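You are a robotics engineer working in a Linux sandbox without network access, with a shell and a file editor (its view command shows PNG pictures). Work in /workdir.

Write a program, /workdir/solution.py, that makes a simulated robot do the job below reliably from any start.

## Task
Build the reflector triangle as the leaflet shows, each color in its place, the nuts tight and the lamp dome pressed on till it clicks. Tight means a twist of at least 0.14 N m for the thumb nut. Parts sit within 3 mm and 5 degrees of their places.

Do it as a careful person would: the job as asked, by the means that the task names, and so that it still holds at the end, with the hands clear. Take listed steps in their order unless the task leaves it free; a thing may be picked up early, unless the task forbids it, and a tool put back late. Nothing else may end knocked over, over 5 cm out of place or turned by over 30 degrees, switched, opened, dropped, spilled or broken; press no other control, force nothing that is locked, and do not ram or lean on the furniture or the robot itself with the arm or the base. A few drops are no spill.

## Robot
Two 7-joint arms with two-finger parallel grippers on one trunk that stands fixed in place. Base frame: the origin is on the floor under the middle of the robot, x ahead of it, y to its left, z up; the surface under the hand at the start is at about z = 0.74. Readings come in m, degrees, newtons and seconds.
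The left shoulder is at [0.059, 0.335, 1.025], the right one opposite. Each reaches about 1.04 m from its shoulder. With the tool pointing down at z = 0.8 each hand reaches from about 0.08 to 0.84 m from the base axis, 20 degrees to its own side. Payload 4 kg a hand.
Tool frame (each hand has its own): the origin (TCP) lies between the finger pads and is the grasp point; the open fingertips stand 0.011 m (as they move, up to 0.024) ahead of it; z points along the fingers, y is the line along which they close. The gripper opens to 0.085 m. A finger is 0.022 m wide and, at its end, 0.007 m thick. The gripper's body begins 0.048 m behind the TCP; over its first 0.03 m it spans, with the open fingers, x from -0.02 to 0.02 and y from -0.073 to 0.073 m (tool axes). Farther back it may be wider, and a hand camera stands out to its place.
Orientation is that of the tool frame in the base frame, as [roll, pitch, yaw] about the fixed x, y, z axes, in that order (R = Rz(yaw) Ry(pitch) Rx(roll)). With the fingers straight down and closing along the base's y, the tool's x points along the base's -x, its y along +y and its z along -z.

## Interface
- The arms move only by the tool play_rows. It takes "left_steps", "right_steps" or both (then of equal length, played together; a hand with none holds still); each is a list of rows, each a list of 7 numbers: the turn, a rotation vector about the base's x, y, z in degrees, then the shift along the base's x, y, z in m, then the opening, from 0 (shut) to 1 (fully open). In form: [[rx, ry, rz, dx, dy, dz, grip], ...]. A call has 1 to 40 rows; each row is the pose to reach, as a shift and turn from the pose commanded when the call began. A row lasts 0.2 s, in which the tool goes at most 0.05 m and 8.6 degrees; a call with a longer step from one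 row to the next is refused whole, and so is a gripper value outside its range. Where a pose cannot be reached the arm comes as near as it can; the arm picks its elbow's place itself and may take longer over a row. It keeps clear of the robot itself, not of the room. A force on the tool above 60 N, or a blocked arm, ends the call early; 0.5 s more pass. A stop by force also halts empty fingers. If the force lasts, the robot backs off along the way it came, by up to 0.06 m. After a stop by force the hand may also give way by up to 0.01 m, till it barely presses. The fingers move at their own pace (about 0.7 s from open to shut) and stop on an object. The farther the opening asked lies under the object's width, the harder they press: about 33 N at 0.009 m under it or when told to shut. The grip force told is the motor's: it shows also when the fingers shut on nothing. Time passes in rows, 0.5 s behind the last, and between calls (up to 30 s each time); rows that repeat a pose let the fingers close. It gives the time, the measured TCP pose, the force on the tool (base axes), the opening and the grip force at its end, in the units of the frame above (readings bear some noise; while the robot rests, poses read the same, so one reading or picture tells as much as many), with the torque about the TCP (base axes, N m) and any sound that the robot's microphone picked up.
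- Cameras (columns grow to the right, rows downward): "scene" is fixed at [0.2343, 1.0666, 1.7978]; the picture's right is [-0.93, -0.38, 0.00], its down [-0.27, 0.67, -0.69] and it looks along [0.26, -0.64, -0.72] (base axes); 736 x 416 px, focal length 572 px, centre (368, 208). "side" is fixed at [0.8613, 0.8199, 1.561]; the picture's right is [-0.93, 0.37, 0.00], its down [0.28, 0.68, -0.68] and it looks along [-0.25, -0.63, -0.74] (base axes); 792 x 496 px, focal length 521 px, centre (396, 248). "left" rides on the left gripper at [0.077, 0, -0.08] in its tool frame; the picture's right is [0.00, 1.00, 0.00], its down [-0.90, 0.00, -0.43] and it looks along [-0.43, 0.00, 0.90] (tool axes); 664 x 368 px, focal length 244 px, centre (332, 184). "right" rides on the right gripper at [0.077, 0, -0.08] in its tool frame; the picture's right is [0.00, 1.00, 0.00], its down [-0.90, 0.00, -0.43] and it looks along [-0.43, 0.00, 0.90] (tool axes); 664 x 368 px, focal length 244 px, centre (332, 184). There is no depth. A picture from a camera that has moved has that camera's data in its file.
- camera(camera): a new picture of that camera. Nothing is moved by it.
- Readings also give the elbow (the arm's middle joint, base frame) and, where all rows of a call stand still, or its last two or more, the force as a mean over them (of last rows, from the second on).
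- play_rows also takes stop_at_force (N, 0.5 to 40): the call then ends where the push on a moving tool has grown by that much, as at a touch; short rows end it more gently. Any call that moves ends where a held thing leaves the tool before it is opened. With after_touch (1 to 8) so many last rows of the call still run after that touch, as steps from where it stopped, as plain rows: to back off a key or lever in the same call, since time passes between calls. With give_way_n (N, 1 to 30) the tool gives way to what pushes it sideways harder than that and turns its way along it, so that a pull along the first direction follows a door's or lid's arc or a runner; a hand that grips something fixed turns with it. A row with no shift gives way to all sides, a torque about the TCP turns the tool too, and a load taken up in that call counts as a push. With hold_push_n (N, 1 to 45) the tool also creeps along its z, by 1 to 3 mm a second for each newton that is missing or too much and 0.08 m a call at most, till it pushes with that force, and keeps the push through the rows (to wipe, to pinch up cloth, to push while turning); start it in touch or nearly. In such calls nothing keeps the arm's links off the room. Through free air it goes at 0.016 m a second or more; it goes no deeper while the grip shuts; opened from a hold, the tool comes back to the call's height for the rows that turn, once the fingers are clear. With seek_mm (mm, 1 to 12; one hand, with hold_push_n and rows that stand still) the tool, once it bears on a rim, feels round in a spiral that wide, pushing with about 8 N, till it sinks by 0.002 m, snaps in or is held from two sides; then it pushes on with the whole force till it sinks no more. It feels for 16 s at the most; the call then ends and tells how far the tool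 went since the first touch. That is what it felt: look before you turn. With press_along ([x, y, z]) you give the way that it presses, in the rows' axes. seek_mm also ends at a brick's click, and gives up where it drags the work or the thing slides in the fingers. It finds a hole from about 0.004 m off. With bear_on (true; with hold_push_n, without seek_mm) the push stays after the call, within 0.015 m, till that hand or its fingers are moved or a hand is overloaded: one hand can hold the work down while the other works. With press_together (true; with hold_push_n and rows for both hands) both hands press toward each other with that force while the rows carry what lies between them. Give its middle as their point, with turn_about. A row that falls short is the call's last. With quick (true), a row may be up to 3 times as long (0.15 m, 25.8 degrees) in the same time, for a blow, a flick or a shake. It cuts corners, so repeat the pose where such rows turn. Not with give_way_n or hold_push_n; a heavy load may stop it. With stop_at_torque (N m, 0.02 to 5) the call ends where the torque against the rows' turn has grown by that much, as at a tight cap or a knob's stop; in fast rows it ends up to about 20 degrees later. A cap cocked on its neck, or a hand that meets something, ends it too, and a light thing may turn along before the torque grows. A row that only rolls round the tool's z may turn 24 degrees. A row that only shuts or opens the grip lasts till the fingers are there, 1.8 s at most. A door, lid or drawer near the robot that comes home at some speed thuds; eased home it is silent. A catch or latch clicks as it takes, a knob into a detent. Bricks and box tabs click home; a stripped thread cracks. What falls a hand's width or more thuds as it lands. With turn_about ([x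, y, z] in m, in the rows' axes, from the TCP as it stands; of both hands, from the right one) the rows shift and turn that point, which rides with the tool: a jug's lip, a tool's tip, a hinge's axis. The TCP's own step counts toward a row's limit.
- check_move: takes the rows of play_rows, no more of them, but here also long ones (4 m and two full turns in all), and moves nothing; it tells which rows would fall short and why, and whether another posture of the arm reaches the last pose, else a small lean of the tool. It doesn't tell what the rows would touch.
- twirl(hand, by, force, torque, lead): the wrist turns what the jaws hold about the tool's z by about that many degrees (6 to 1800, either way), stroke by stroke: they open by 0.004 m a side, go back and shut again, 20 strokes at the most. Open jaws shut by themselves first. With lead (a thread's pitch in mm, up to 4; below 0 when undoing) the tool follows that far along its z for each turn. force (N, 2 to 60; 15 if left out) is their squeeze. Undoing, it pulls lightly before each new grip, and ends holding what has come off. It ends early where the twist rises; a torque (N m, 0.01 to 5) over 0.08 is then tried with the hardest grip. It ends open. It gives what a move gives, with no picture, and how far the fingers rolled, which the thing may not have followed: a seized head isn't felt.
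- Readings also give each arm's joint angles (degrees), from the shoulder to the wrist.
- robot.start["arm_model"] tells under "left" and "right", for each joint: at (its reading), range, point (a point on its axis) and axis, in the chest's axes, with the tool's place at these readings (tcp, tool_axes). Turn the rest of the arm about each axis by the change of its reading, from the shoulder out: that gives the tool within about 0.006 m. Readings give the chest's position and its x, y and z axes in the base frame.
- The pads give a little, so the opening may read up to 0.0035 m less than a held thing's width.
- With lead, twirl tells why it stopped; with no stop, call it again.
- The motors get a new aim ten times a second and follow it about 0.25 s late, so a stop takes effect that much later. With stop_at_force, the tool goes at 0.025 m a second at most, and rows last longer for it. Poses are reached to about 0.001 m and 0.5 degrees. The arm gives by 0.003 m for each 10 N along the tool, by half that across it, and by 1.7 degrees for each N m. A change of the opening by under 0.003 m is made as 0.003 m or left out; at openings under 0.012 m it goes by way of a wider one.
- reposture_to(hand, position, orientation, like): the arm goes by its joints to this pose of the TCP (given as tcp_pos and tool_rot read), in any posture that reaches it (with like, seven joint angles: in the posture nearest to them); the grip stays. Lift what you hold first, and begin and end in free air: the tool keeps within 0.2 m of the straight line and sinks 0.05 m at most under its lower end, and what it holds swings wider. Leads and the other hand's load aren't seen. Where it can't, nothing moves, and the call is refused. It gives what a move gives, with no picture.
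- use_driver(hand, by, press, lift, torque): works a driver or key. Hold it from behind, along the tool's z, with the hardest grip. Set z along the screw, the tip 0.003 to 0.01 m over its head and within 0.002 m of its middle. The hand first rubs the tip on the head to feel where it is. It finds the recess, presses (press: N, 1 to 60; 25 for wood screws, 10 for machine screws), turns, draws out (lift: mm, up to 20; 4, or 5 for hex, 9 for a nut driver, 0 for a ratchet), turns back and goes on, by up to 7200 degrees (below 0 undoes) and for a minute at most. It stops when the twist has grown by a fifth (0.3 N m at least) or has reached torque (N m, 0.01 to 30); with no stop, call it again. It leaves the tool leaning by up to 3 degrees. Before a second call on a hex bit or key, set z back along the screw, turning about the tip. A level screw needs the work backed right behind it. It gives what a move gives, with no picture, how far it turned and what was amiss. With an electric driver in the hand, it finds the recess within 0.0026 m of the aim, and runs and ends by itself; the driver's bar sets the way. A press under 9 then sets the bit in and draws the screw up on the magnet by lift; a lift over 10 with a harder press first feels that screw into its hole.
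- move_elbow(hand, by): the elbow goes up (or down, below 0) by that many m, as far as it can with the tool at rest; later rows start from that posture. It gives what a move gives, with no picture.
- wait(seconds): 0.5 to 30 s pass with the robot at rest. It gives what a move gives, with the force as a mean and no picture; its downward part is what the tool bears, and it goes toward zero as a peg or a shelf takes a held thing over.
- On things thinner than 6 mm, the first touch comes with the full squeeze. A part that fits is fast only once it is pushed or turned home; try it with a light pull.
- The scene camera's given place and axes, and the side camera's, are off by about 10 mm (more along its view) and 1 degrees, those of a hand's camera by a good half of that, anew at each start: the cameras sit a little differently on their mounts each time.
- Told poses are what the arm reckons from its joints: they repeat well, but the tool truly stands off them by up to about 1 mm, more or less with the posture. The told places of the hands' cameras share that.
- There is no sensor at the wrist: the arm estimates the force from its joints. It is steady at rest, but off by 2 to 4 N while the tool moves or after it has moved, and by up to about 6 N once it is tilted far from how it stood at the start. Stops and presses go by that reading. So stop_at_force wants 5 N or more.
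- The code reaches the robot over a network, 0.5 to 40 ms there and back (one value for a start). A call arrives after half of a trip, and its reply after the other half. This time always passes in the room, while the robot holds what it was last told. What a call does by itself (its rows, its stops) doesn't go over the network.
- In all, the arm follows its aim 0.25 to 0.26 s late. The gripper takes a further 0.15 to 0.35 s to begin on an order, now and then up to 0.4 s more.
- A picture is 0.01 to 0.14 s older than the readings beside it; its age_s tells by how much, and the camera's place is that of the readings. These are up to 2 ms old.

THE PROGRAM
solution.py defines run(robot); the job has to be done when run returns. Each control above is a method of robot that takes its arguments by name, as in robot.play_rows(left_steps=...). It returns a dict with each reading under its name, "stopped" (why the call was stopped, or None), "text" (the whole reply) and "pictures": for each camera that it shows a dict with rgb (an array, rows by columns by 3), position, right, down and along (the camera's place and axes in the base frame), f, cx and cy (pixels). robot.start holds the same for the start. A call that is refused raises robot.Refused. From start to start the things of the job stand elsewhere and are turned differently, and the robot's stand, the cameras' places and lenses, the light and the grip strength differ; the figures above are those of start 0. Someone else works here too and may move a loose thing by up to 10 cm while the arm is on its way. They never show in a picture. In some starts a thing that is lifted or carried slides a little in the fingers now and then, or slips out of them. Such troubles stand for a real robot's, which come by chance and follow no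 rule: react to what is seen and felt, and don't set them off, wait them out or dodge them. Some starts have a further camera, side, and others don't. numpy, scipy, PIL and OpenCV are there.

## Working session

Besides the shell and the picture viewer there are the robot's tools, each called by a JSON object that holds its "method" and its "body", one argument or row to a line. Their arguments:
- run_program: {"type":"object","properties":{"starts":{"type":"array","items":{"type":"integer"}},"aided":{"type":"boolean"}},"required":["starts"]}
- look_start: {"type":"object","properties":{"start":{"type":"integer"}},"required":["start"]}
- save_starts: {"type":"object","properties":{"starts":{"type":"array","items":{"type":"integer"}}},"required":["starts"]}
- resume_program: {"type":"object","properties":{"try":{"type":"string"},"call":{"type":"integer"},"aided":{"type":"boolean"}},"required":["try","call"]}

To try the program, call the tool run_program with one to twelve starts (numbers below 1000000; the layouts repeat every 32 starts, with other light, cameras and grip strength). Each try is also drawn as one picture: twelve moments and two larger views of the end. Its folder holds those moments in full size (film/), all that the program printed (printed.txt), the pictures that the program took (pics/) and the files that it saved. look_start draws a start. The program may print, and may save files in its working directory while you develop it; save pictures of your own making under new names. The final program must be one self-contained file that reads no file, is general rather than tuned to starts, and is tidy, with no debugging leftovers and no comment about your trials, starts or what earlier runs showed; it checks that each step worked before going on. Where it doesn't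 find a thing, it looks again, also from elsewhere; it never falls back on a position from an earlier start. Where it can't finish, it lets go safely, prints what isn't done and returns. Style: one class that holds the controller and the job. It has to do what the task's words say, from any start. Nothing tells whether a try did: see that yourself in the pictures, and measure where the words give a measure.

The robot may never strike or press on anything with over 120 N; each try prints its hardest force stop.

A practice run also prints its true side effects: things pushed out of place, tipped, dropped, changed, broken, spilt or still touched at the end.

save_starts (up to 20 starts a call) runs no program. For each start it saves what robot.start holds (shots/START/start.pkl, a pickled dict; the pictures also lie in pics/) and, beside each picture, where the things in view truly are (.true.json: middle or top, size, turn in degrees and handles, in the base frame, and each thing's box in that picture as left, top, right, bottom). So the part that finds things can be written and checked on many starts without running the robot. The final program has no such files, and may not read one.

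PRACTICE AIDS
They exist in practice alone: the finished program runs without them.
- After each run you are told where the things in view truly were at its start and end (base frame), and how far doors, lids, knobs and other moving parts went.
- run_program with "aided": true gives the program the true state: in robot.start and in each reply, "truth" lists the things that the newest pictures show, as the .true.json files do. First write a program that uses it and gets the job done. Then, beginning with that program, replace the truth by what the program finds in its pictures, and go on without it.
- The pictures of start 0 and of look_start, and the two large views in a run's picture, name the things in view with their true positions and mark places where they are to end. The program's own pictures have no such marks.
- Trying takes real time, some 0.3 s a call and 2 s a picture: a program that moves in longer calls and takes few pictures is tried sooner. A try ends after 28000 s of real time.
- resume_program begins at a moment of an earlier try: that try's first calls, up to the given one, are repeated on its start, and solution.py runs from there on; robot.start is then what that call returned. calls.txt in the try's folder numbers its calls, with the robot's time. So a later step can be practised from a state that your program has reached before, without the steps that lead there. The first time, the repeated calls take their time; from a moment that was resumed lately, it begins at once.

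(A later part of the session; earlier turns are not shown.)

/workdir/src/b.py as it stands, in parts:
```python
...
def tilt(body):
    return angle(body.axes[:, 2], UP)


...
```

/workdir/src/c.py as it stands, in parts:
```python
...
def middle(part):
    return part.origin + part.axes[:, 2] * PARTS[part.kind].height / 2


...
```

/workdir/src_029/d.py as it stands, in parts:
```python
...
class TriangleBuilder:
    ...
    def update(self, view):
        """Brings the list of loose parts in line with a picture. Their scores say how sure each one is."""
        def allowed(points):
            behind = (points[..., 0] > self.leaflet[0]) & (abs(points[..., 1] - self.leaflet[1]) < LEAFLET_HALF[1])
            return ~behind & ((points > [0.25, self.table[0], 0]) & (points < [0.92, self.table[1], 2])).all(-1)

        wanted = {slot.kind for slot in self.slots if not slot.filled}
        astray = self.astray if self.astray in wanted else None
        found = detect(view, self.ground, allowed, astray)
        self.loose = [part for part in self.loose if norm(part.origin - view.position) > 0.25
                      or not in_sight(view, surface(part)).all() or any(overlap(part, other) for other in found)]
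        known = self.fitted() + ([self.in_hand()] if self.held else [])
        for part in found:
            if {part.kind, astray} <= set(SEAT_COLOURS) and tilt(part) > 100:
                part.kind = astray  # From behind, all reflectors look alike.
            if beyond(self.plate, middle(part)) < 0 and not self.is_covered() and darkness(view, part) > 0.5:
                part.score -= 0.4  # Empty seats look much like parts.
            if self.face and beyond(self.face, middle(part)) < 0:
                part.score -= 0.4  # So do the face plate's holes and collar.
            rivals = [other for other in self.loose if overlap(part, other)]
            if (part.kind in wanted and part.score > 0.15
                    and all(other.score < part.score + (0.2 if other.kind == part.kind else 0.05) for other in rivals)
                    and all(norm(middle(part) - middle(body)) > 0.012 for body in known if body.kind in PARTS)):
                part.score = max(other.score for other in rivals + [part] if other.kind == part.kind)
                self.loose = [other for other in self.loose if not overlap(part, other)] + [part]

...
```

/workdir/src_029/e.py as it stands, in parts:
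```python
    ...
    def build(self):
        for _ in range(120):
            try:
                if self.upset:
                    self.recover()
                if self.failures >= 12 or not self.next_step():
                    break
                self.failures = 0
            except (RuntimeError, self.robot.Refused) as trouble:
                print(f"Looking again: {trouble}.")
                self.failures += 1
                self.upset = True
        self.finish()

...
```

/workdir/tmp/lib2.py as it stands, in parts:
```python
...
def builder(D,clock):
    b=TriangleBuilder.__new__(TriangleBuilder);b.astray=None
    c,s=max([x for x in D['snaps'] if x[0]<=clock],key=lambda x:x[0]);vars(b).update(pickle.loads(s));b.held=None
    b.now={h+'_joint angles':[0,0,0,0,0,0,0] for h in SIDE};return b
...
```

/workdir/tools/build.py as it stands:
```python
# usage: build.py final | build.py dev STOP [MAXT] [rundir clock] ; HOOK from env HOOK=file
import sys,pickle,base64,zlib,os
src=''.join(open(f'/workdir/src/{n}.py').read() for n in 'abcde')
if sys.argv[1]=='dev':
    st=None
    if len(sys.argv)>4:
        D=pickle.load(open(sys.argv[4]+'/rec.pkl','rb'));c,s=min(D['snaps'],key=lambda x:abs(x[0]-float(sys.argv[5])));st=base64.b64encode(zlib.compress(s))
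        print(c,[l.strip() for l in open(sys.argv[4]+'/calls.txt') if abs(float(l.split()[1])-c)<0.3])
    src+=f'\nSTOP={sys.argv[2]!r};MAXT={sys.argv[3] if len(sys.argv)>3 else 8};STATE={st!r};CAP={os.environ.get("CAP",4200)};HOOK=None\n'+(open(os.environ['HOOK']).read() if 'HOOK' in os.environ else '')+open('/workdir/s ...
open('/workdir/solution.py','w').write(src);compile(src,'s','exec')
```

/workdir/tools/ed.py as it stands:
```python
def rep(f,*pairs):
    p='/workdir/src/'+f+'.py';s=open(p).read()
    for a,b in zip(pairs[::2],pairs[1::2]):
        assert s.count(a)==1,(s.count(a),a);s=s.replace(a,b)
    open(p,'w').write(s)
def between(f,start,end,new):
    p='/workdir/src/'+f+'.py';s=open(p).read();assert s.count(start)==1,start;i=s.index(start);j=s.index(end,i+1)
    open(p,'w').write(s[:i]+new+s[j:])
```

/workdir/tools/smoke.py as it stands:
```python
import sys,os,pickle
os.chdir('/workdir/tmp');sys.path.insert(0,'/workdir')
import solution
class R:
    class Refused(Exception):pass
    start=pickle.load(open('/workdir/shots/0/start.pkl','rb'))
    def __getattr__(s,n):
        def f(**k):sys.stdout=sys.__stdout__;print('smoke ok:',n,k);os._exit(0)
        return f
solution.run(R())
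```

View /workdir/tmp/m.png

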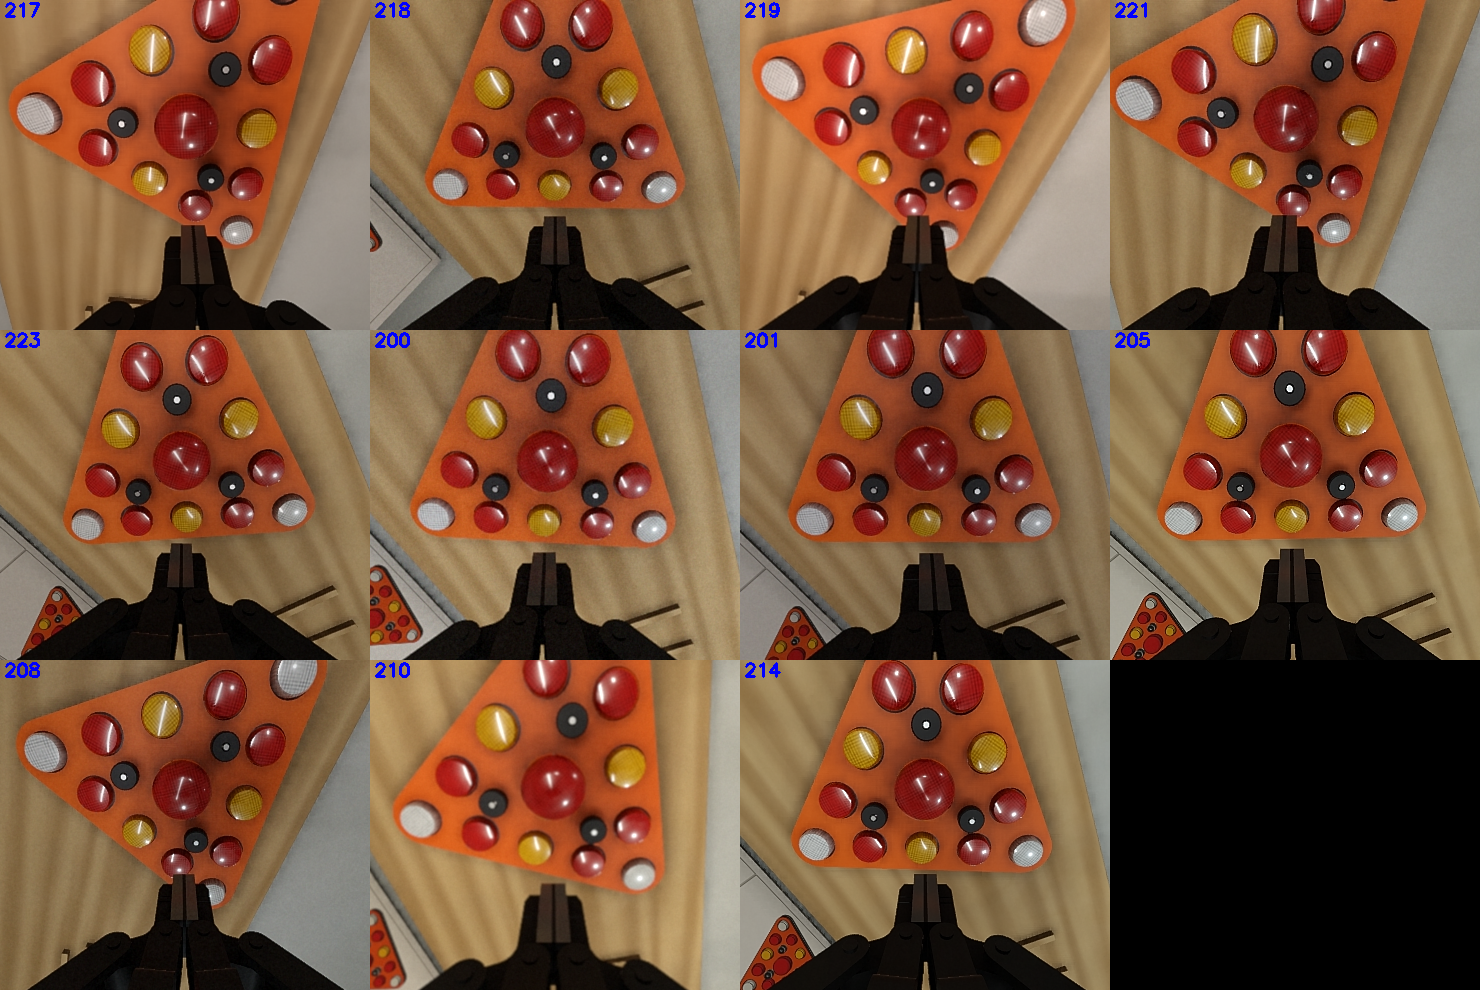

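```bash
cd /workdir; cat > tools/gaps.py <<'EOF'
# number of calls between pictures (only long gaps), for final-build runs
import sys,glob
for D in sys.argv[1:]:
    L=[l.split() for l in open(D+'/calls.txt')]
    pics=[f.split('/')[-1][:-4] for f in sorted(glob.glob(D+'/pics/*.png'),key=lambda f:int(f.split('/')[-1].split('_')[0])) if '/000_' not in f]
    cams=[l for l in L if l[-1]=='camera']
    print(D[-8:],len(L),len(cams),' '.join(f'{p}@{float(a[1]):.0f}s:{int(b[0])-int(a[0])}' for a,b,p in zip(cams,cams[1:],pics) if int(b[0])-int(a[0])>15))
EOF
python3 tools/gaps.py runs/029_*
```

```text
start200 803 126 586_left@704s:68 657_left@827s:87 747_left@970s:75
start201 777 125 558_left@662s:76 637_left@788s:76 716_left@918s:73
start205 806 128 575_left@699s:69 647_left@823s:75 725_left@955s:79 833_left@1123s:16
start208 807 123 201_left@248s:16 574_left@696s:73 650_left@823s:96 749_left@970s:74
start210 901 130 403_left@468s:16 589_left@692s:76 668_left@824s:74 745_left@950s:78 852_left@1118s:60
start214 870 129 467_left@551s:49 634_left@745s:77 714_left@872s:72 788_left@994s:87
start217 768 122 559_left@665s:73 635_left@791s:73 711_left@916s:73
start218 837 130 625_left@740s:76 704_left@872s:76 783_left@1002s:77
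start219 905 130 120_left@149s:19 547_left@634s:46 653_left@750s:33 700_left@809s:71 774_left@938s:77 853_left@1067s:74
start220 78 24 
start221 796 127 579_left@692s:67 649_left@813s:72 723_left@937s:88
start223 910 131 385_right@455s:16 453_left@532s:20 532_left@611s:21 649_left@755s:25 688_left@805s:72 762_left@933s:72 837_left@1059s:84
```

```bash
cd /workdir && cat > tools/mont.py <<'EOF'
# mont.py RUN_startN:picnum,picnum ... -> tmp/m.png (final-build runs)
import sys,glob,cv2,numpy as np
T=[]
for a in sys.argv[1:]:
    d,ns=a.split(':')
    for n in ns.split(','):
        f=glob.glob(f'/workdir/runs/{d}/pics/{int(n):03d}_*.png')[0];im=cv2.imread(f);cv2.putText(im,d[-3:]+' '+n,(5,20),0,.6,(255,0,0),2);T.append(im)
if len(T)%2:T.append(T[0]*0)
cv2.imwrite('/workdir/tmp/m.png',np.vstack([np.hstack(T[i:i+2]) for i in range(0,len(T),2)]))
EOF
ls runs/029_start210/pics/*.png | sed 's/.*\///' | sort -n | tail -16 | tr '\n' ' '; echo; ls runs/029_start214/pics/*.png | sed 's/.*\///' | sort -n | awk -F_ '$1>430&&$1<530' | tr '\n' ' '; echo; ls runs/029_start219/pics/*.png | sed 's/.*\///' | sort -n | awk -F_ '$1>510&&$1<700' | tr '\n' ' '; python3 tools/mont.py 029_start210:852 029_start214:467 029_start219:547,653
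```

```text
589_left.png 668_left.png 745_left.png 826_left.png 829_left.png 832_left.png 838_left.png 852_left.png 913_left.png 916_left.png 919_left.png 922_left.png 925_left.png 931_left.png 947_left.png 958_left.png 
437_right.png 441_left.png 444_left.png 447_left.png 454_left.png 467_left.png 518_left.png 521_left.png 524_left.png 527_left.png 
511_left.png 520_left.png 523_left.png 526_left.png 533_left.png 547_left.png 594_left.png 600_right.png 603_right.png 606_right.png 612_right.png 622_right.png 625_right.png 629_right.png 633_left.png 639_left.png 653_left.png 687_left.png 691_right.png 
```

View /workdir/tmp/m.png

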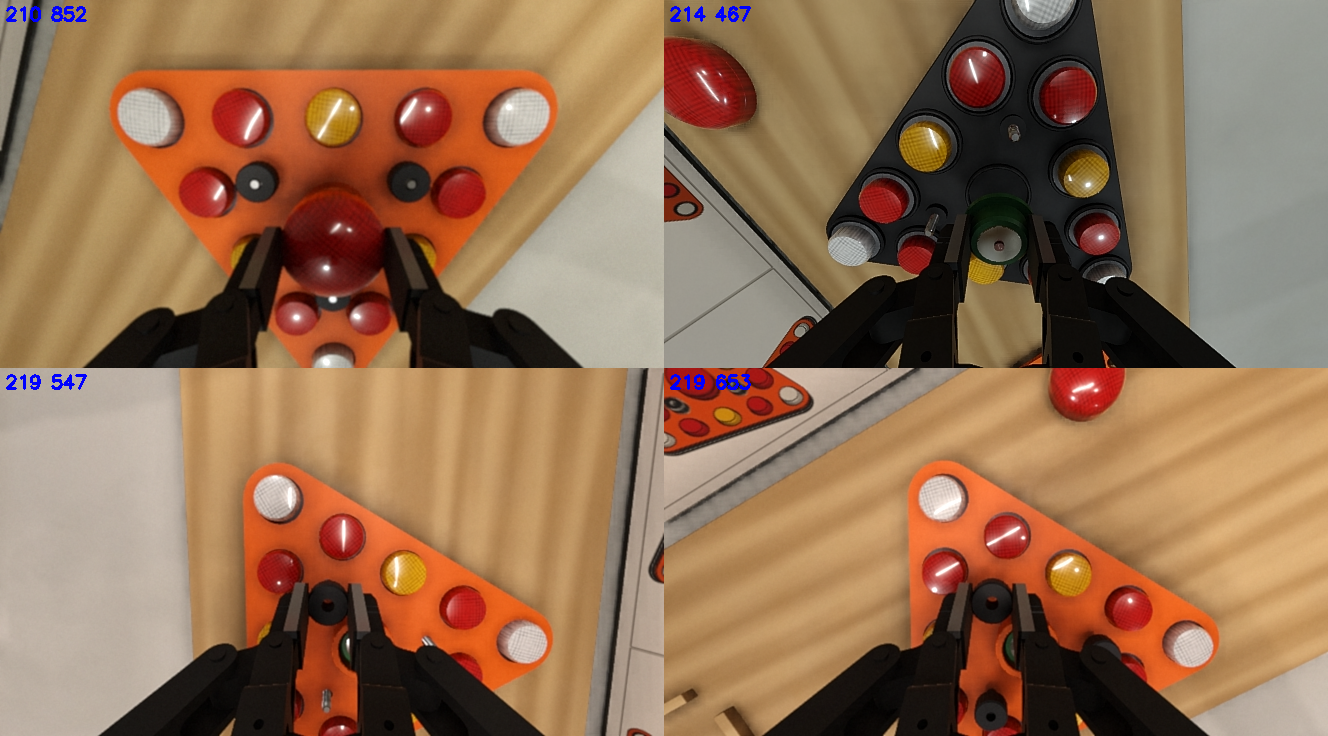

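```bash
cd /workdir && cat tmp/hook3.py; cat > tmp/w1.py <<'EOF'
import sys,re
for D in sys.argv[1:]:
    L=open(D+'/log.txt').read().split('\n');out=[]
    for i,l in enumerate(L):
        if l.startswith('Looking again') and ('not where' in l or 'fitted already' in l):
            m=[x for x in L[max(i-3,0):i] if 'measure' in x]
            if m:
                g=re.search(r'#(\d+) (\w+)\[(.*?)\] t(\S+) sc(\S+) su(\S+)',m[-1]);p=[round(float(v)*100) for v in g[3].split(',')]
                out.append(f'#{g[1]}{g[2][0]}({p[0]},{p[1]}){float(g[5])+float(g[6]):.2f}')
    print(D[-3:],' '.join(out))
EOF
python3 tmp/w1.py runs/024_*
```

```text
def HOOK(b):
    import sys
    rng=np.random.default_rng(int(abs(b.now['left_tcp_pos'][0])*1e4+b.now['pictures']['scene']['rgb'].sum()%9973))
    mode=rng.integers(3)
    left=[dict(white=2,red=1,yellow=2,flasher=0,face=0,nut=0,dome=2),dict(white=0,red=0,yellow=0,flasher=1,face=0,nut=4,dome=1),dict(white=0,red=0,yellow=0,flasher=0,face=1,nut=2,dome=2)][mode]
    print('MODE',mode)
    op=b.play
    def play(rows,**o):
        f=sys._getframe
        if b.held and f(1).f_code.co_name=='go' and f(3).f_code.co_name in('fit_part','fit_face') and left[b.held.kind] and rng.random()<(0.75 if b.held.kind in('white','red','yellow','nut') else 1):
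            left[b.held.kind]-=1;k=max(int(len(rows)*rng.uniform(0.25,1.1))-3,0);k=min(k,len(rows)-1)
            print('    TEXT DROP',b.held.kind,k,len(rows))
            rows=rows[:k]+[r[:6]+[(b.width()+0.02)/0.085] for r in rows[k:k+4]]
            try:op(rows,**o)
            except RuntimeError:pass
            try:b.grip(b.width()+0.02)
            except RuntimeError:pass
            b.grip(0.0);raise RuntimeError('DROP '+b.held.kind)
        return op(rows,**o)
    b.play=play
    def tighten(slot):slot.fast=True
    b.tighten=tighten
168 #40w(56,11)0.16 #49w(78,26)0.72 #67r(39,13)-0.16 #91r(41,13)0.86 #97r(40,13)-0.11 #106r(41,14)0.83 #112r(40,10)-0.28 #126r(78,30)0.47 #140r(78,26)0.43 #144r(88,46)-0.07 #158r(78,32)0.41 #172r(92,46)-0.01 #176r(77,36)0.60 #193r(77,0)0.69 #197r(76,22)0.62 #201r(89,48)-0.05 #215r(78,15)0.64
171 
172 
173 #85y(75,-14)0.28
174 #31w(65,-10)-0.06 #154d(67,-5)-0.02 #167d(67,-7)-0.20 #188d(68,-5)-0.14
175 #76y(62,-19)0.40 #156d(71,-2)0.05 #162d(74,1)0.22
178 #32w(43,11)0.02 #37w(63,-7)0.14 #59w(84,33)0.68 #63w(82,19)0.81 #79w(43,11)-0.01 #83w(81,31)0.72 #97w(83,29)0.65 #101w(81,18)0.70 #105w(82,6)0.68 #119w(73,-45)0.26 #123w(80,28)0.90 #243d(72,4)-0.17 #249d(75,7)0.15 #255d(76,6)0.11 #261d(75,7)-0.24 #267d(74,7)-0.13 #273d(76,6)-0.22 #279d(76,4)0.19 #285d(75,6)-0.21 #291d(75,5)-0.32 #306d(65,30)0.55 #312d(66,28)0.78
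179 #38w(44,-12)0.33 #42w(81,35)0.79 #172n(61,26)1.80 #176n(63,22)0.86 #190n(61,26)1.93 #204n(61,26)1.86 #208n(63,21)0.90 #222n(63,22)0.73 #236n(61,26)1.84 #241n(63,22)0.84 #269n(61,26)1.91
180 #44w(43,11)-0.01 #53w(83,-5)0.39 #57w(79,12)0.53 #71w(82,32)0.56 #75w(80,7)0.82 #93w(82,25)0.86 #156y(50,-1)0.02 #162y(57,2)0.33 #217d(67,3)-0.04 #223d(74,6)-0.18 #229d(75,8)0.01 #235d(77,7)-0.16 #241d(78,7)0.15 #261d(72,6)-0.16 #268d(78,7)-0.07 #274d(74,10)-0.24 #290d(76,9)-0.12 #298d(76,9)-0.27 #305d(77,6)0.34 #311d(77,7)0.06
181 
182 #157d(65,13)-0.18 #163d(69,15)-0.11 #167d(71,18)1.31 #180d(68,13)-0.07 #193d(68,14)-0.12 #199d(69,16)-0.10 #226d(72,17)-0.12 #233d(68,15)-0.13 #240d(71,17)-0.17 #247d(69,16)-0.09 #253d(71,17)-0.08
184 
```

```bash
cd /workdir && for r in 178 180; do echo == $r; awk '/^STEP/&&/red/{exit} {print}' runs/024_start$r/log.txt | grep -E "^STEP|DROP|measure|^SURVEY|Looking" | sed -E 's/real [0-9]+ //; s/loose.*(r[0-9]+) (w.*)/\2/; s/ y[0-9]+//g; s/moved.*//; s/^SURVEY.*/SURVEY/; s/Looking again: the white part is not where.*/NOTWHERE/; s/^ +//; s/\[.white.\]//; s/measure //; s/white//' | tr '\n' '|' | sed 's/|STEP/\nSTEP/g' | cut -c1-210; echo; done
```

```text
== 178
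STEP 0.0  18 loose 
STEP 33.7  18 loose 
STEP 63.9  18 loose |SURVEY
STEP 105.7  18 w3 w3 w3 w5 w6 w7 w7|#25 [0.6924, -0.0005, 0.7493] t0.0 sc0.76 su0.91 |#26 [0.6919, -0.0005, 0.7493] t0.0 sc0.77 su0.91 |TEXT DROP  8 13|Looking again: DROP .
STEP 155.1  18 w3 w3 w3 w4 w5 w6 w7 w9|#30 [0.5926, 0.1488, 0.7727] t180.0 sc0.62 su0.71 
STEP 187.0  18 w10 w3 w3 w3 w4 w4 w5 w6 w7|#32 [0.4321, 0.1145, 0.7537] t73.0 sc-0.21 su0.23 |NOTWHERE
STEP 207.6  18 w3 w3 w3 w3 w4 w4 w5 w6 w7|#36 [0.6215, -0.0676, 0.7495] t0.0 sc0.63 su0.90 |#37 [0.6253, -0.0666, 0.762] t0.0 sc-0.21 su0.35 |NOTWHERE
STEP 234.5  18 w3 w3 w4 w4 w4 w5 w6 w6|#41 [0.664, -0.1009, 0.7494] t0.0 sc0.56 su0.93 |#42 [0.6643, -0.1007, 0.7494] t0.0 sc0.63 su0.91 |TEXT DROP  15 17|Looking again: DROP .
STEP 272.8  18 w3 w3 w3 w4 w4 w4 w5 w6 w8|#46 [0.4952, -0.1718, 0.7493] t30.5 sc0.54 su0.88 |#47 [0.4946, -0.1713, 0.7496] t28.1 sc0.52 su0.92 
STEP 321.3  17 w3 w3 w3 w4 w4 w4 w4 w5 w8|#52 [0.5676, 0.2648, 0.7726] t180.0 sc0.68 su0.82 
STEP 349.6  17 w10 w3 w3 w3 w4 w4 w4 w4 w5|#54 [0.7507, 0.5375, 0.7494] t0.0 sc0.76 su0.93 |#55 [0.7504, 0.5373, 0.7494] t0.0 sc0.75 su0.92 
STEP 381.5  16 w3 w3 w3 w4 w4 w4 w4 w5|#59 [0.8397, 0.3306, 0.7746] t97.7 sc0.13 su0.55 |NOTWHERE
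STEP 401.0  16 w3 w3 w4 w4 w4|#63 [0.8166, 0.1938, 0.762] t92.1 sc0.18 su0.63 |NOTWHERE
STEP 422.7  16 w3 w4|SURVEY|#77 [0.4427, 0.1269, 0.758] t180.0 sc0.16 su0.84 
STEP 509.7  16 w10 w3 w3 w3 w3 w3 w3 w4 w4|#79 [0.4316, 0.1106, 0.7676] t0.0 sc-0.16 su0.15 |NOTWHERE
STEP 527.7  16 w3 w3 w3 w3 w3 w3 w3 w4 w4|#83 [0.8104, 0.3117, 0.7763] t81.2 sc0.16 su0.56 |NOTWHERE
STEP 545.9  16 w3 w3 w3 w3 w3 w3 w4|SURVEY|#97 [0.834, 0.2857, 0.7532] t81.4 sc0.09 su0.56 |NOTWHERE
STEP 625.0  16 w3 w3 w3 w3 w3 w3 w4|#101 [0.8145, 0.1823, 0.7579] t77.3 sc0.11 su0.59 |NOTWHERE
STEP 643.6  16 w3 w3 w3 w3 w3|#105 [0.8158, 0.0559, 0.7586] t83.8 sc0.14 su0.54 |NOTWHERE
STEP 662.5  16 w3 w3 w3 w3|SURVEY|#119 [0.7291, -0.4497, 0.756] t58.9 sc-0.23 su0.49 |NOTWHERE
STEP 736.8  16 w3 w3 w3 w3 w3 w3 w3 w3 w3 w3 w5|#123 [0.805, 0.2811, 0.7783] t54.8 sc0.16 su0.74 |NOTWHERE
STEP 759.7  16 w3 w3 w3 w3 w3 w3 w3|#127 [0.4297, 0.1408, 0.7577] t180.0 sc0.29 su0.76 
STEP 789.4  16 w10 w3 w3 w3 w3 w3 w3|#129 [0.4113, 0.0797, 0.7467] t0.0 sc0.60 su0.74 |#130 [0.4103, 0.0771, 0.7406] t0.0 sc0.61 su0.93 |#131 [0.4099, 0.0769, 0.7406] t0.0 sc0.59 su0.91 |

== 180
STEP 0.0  18 loose 
STEP 32.1  18 loose 
STEP 62.0  18 loose |SURVEY
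STEP 103.4  18 w3 w3 w3 w4 w6 w7 w8|#25 [0.6024, -0.2948, 0.7408] t0.0 sc0.56 su0.87 |#26 [0.6025, -0.2949, 0.7409] t0.0 sc0.55 su0.86 |TEXT DROP  12 16|Looking again: DROP .
STEP 147.7  18 w3 w3 w3 w4 w7 w7 w8|#30 [0.6907, -0.0013, 0.7498] t0.0 sc0.77 su0.93 |#31 [0.6904, -0.0014, 0.7497] t0.0 sc0.79 su0.91 |TEXT DROP  8 13|Looking again: DROP .
STEP 190.2  18 w3 w3 w3 w3 w3 w4 w7 w7 w9|#35 [0.617, 0.0362, 0.7671] t180.0 sc0.46 su0.71 
STEP 226.0  18 w10 w3 w3 w3 w3 w3 w4 w7 w9|#37 [0.5664, 0.2207, 0.7732] t180.0 sc0.75 su0.91 
STEP 261.3  18 w10 w10 w3 w3 w3 w3 w3 w4 w7|#39 [0.4063, -0.0807, 0.7408] t0.0 sc0.57 su0.93 |#40 [0.4062, -0.0807, 0.7408] t0.0 sc0.51 su0.91 
STEP 291.3  17 w10 w3 w3 w3 w3 w3 w4 w7|#44 [0.4285, 0.1127, 0.7611] t0.0 sc-0.22 su0.21 |NOTWHERE
STEP 311.4  17 w3 w3 w3 w3 w3 w3 w4 w7|#48 [0.6554, -0.0656, 0.7498] t0.0 sc0.66 su0.88 |#49 [0.6553, -0.0654, 0.7497] t0.0 sc0.68 su0.89 
STEP 342.9  16 w3 w3 w3 w3 w3 w3 w4|#53 [0.8285, -0.0485, 0.7635] t113.6 sc-0.01 su0.40 |NOTWHERE
STEP 365.6  16 w3 w3 w3 w3 w3 w4|#57 [0.792, 0.1244, 0.7961] t55.8 sc-0.03 su0.56 |NOTWHERE
STEP 392.0  16 w3 w3 w3 w3 w3 w4 w4|SURVEY|#71 [0.8206, 0.3164, 0.7637] t110.7 sc0.02 su0.54 |NOTWHERE
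STEP 476.7  16 w3 w3 w3 w3 w3 w3 w4 w4 w4|#75 [0.8026, 0.0658, 0.7668] t59.1 sc0.23 su0.59 |NOTWHERE
STEP 495.8  16 w3 w3 w3 w3 w4|#79 [0.8131, 0.0279, 0.752] t65.1 sc0.33 su0.64 |Looking again: there is no room to grasp the  part.
STEP 513.2  16 w3 w3 w3 w3 w3 w3 w3 w3 w4|SURVEY|#93 [0.8162, 0.2524, 0.7681] t96.8 sc0.18 su0.68 |NOTWHERE
STEP 587.1  16 w3 w3 w3 w3 w3 w3 w3 w3 w3|#97 [0.4342, 0.1473, 0.7585] t180.0 sc0.36 su0.76 
STEP 617.1  16 w10 w3 w3 w3 w3 w3 w3 w3|#99 [0.4028, 0.0782, 0.7409] t0.0 sc0.66 su0.96 |#100 [0.4024, 0.0784, 0.741] t0.0 sc0.58 su0.91 |
```

```bash
cd /workdir; cat tmp/lib2.py; cat > tmp/w2.py <<'EOF'
exec(open('/workdir/tmp/lib2.py').read())
for D,c in(('178',509.7),('178',736.8),('180',476.7),('180',587.1),('179',200),('168',900)):
    b=builder('/workdir/runs/024_start'+D,c)
    print(D,c,' '.join(f"{p.kind[0]}({(middle(p)[0]-b.leaflet[0])*1000:.0f},{(middle(p)[1]-b.leaflet[1])*1000:.0f})t{tilt(p):.0f}:{p.score:.2f}" for p in sorted(b.loose,key=lambda p:-p.score) if p.score<.55))
EOF
python3 tmp/w2.py
```

```text
exec(open('/workdir/tools/off.py').read())
exec(''.join(open('/workdir/src/'+n+'.py').read() for n in 'de'))
def builder(D,clock):
    b=TriangleBuilder.__new__(TriangleBuilder);b.astray=None
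    c,s=max([x for x in D['snaps'] if x[0]<=clock],key=lambda x:x[0]);vars(b).update(pickle.loads(s));b.held=None
    b.now={h+'_joint angles':[0,0,0,0,0,0,0] for h in SIDE};return b
def ds(p):return f'{p.kind}{middle(p).round(3).tolist()} t{tilt(p):.0f} sc{p.score:.2f} su{p.support:.2f}'Traceback (most recent call last):
  File "/workdir/tmp/w2.py", line 3, in <module>
    b=builder('/workdir/runs/024_start'+D,c)
  File "<string>", line 5, in builder
TypeError: string indices must be integers, not 'str'
```

```bash
cd /workdir && sed -i "s#builder('/workdir/runs/024_start'+D,c)#builder(pickle.load(open('/workdir/runs/024_start'+D+'/rec.pkl','rb')),c+.1)#" tmp/w2.py && python3 tmp/w2.py
```

```text
178 509.7 w(-2,133)t60:0.36 w(-1,-18)t135:0.35 w(-1,95)t60:0.35 w(-15,-44)t40:0.31 w(-2,226)t95:0.30 w(-340,96)t95:0.28 w(-3,41)t60:0.28 w(47,-227)t80:0.25
178 736.8 w(-25,79)t40:0.47 w(-2,89)t60:0.34 w(-393,-61)t40:0.33 w(-2,-23)t135:0.33 w(3,226)t95:0.30 w(-17,-92)t135:0.30 w(-2,32)t40:0.28 w(-340,96)t95:0.28 w(-2,162)t60:0.28 w(-19,-161)t40:0.27 w(47,-227)t80:0.25
180 476.7 w(-4,-104)t135:0.36 w(-10,-189)t40:0.36 w(-1,-10)t60:0.36 w(-0,83)t115:0.33 w(-387,-23)t135:0.32 w(-11,133)t40:0.32 w(-0,37)t40:0.29 w(-335,-351)t95:0.29 w(-350,-4)t80:0.26
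180 587.1 w(-388,-20)t158:0.32 w(-15,16)t40:0.31 w(-334,-294)t95:0.31 w(-335,-351)t95:0.29 w(-16,-146)t40:0.27 w(-339,188)t95:0.26 w(-4,-19)t60:0.26 w(-350,-4)t80:0.26 w(-86,423)t95:0.25
179 200 w(-22,203)t40:0.33 w(-340,-23)t95:0.27 w(-1,-62)t40:0.27 w(-26,-107)t40:0.25 w(-375,232)t0:0.23
168 900 n(-73,21)t24:0.35 w(-0,-29)t60:0.30 w(-1,-2)t95:0.30
```

```bash
cd /workdir && cat > tmp/ed39.py <<'EOF'
exec(open('/workdir/tools/ed.py').read())
rep('d','''        for part in found:
            if {part.kind, astray}''','''        for part in found:
            if part.kind == "white" and 30 < tilt(part) < 150 and abs(middle(part) - self.board)[:, 0].min() < 0.022:
                part.score -= 0.12  # The pale strips beside the board can pass for a white part on its side.
            if {part.kind, astray}''')
rep('e','range(120)','range(150)','self.failures >= 12','self.failures >= 18')
EOF
python3 tmp/ed39.py && HOOK=tmp/hook3.py CAP=6500 python3 tools/build.py dev none 40 && python3 -u tools/smoke.py 2>&1 | tail -2 | cut -c1-100
```

```text
smoke ok: reposture_to {'hand': 'left', 'position': [0.478666, 0.33502360000000003, 1.0248], 'orient
```

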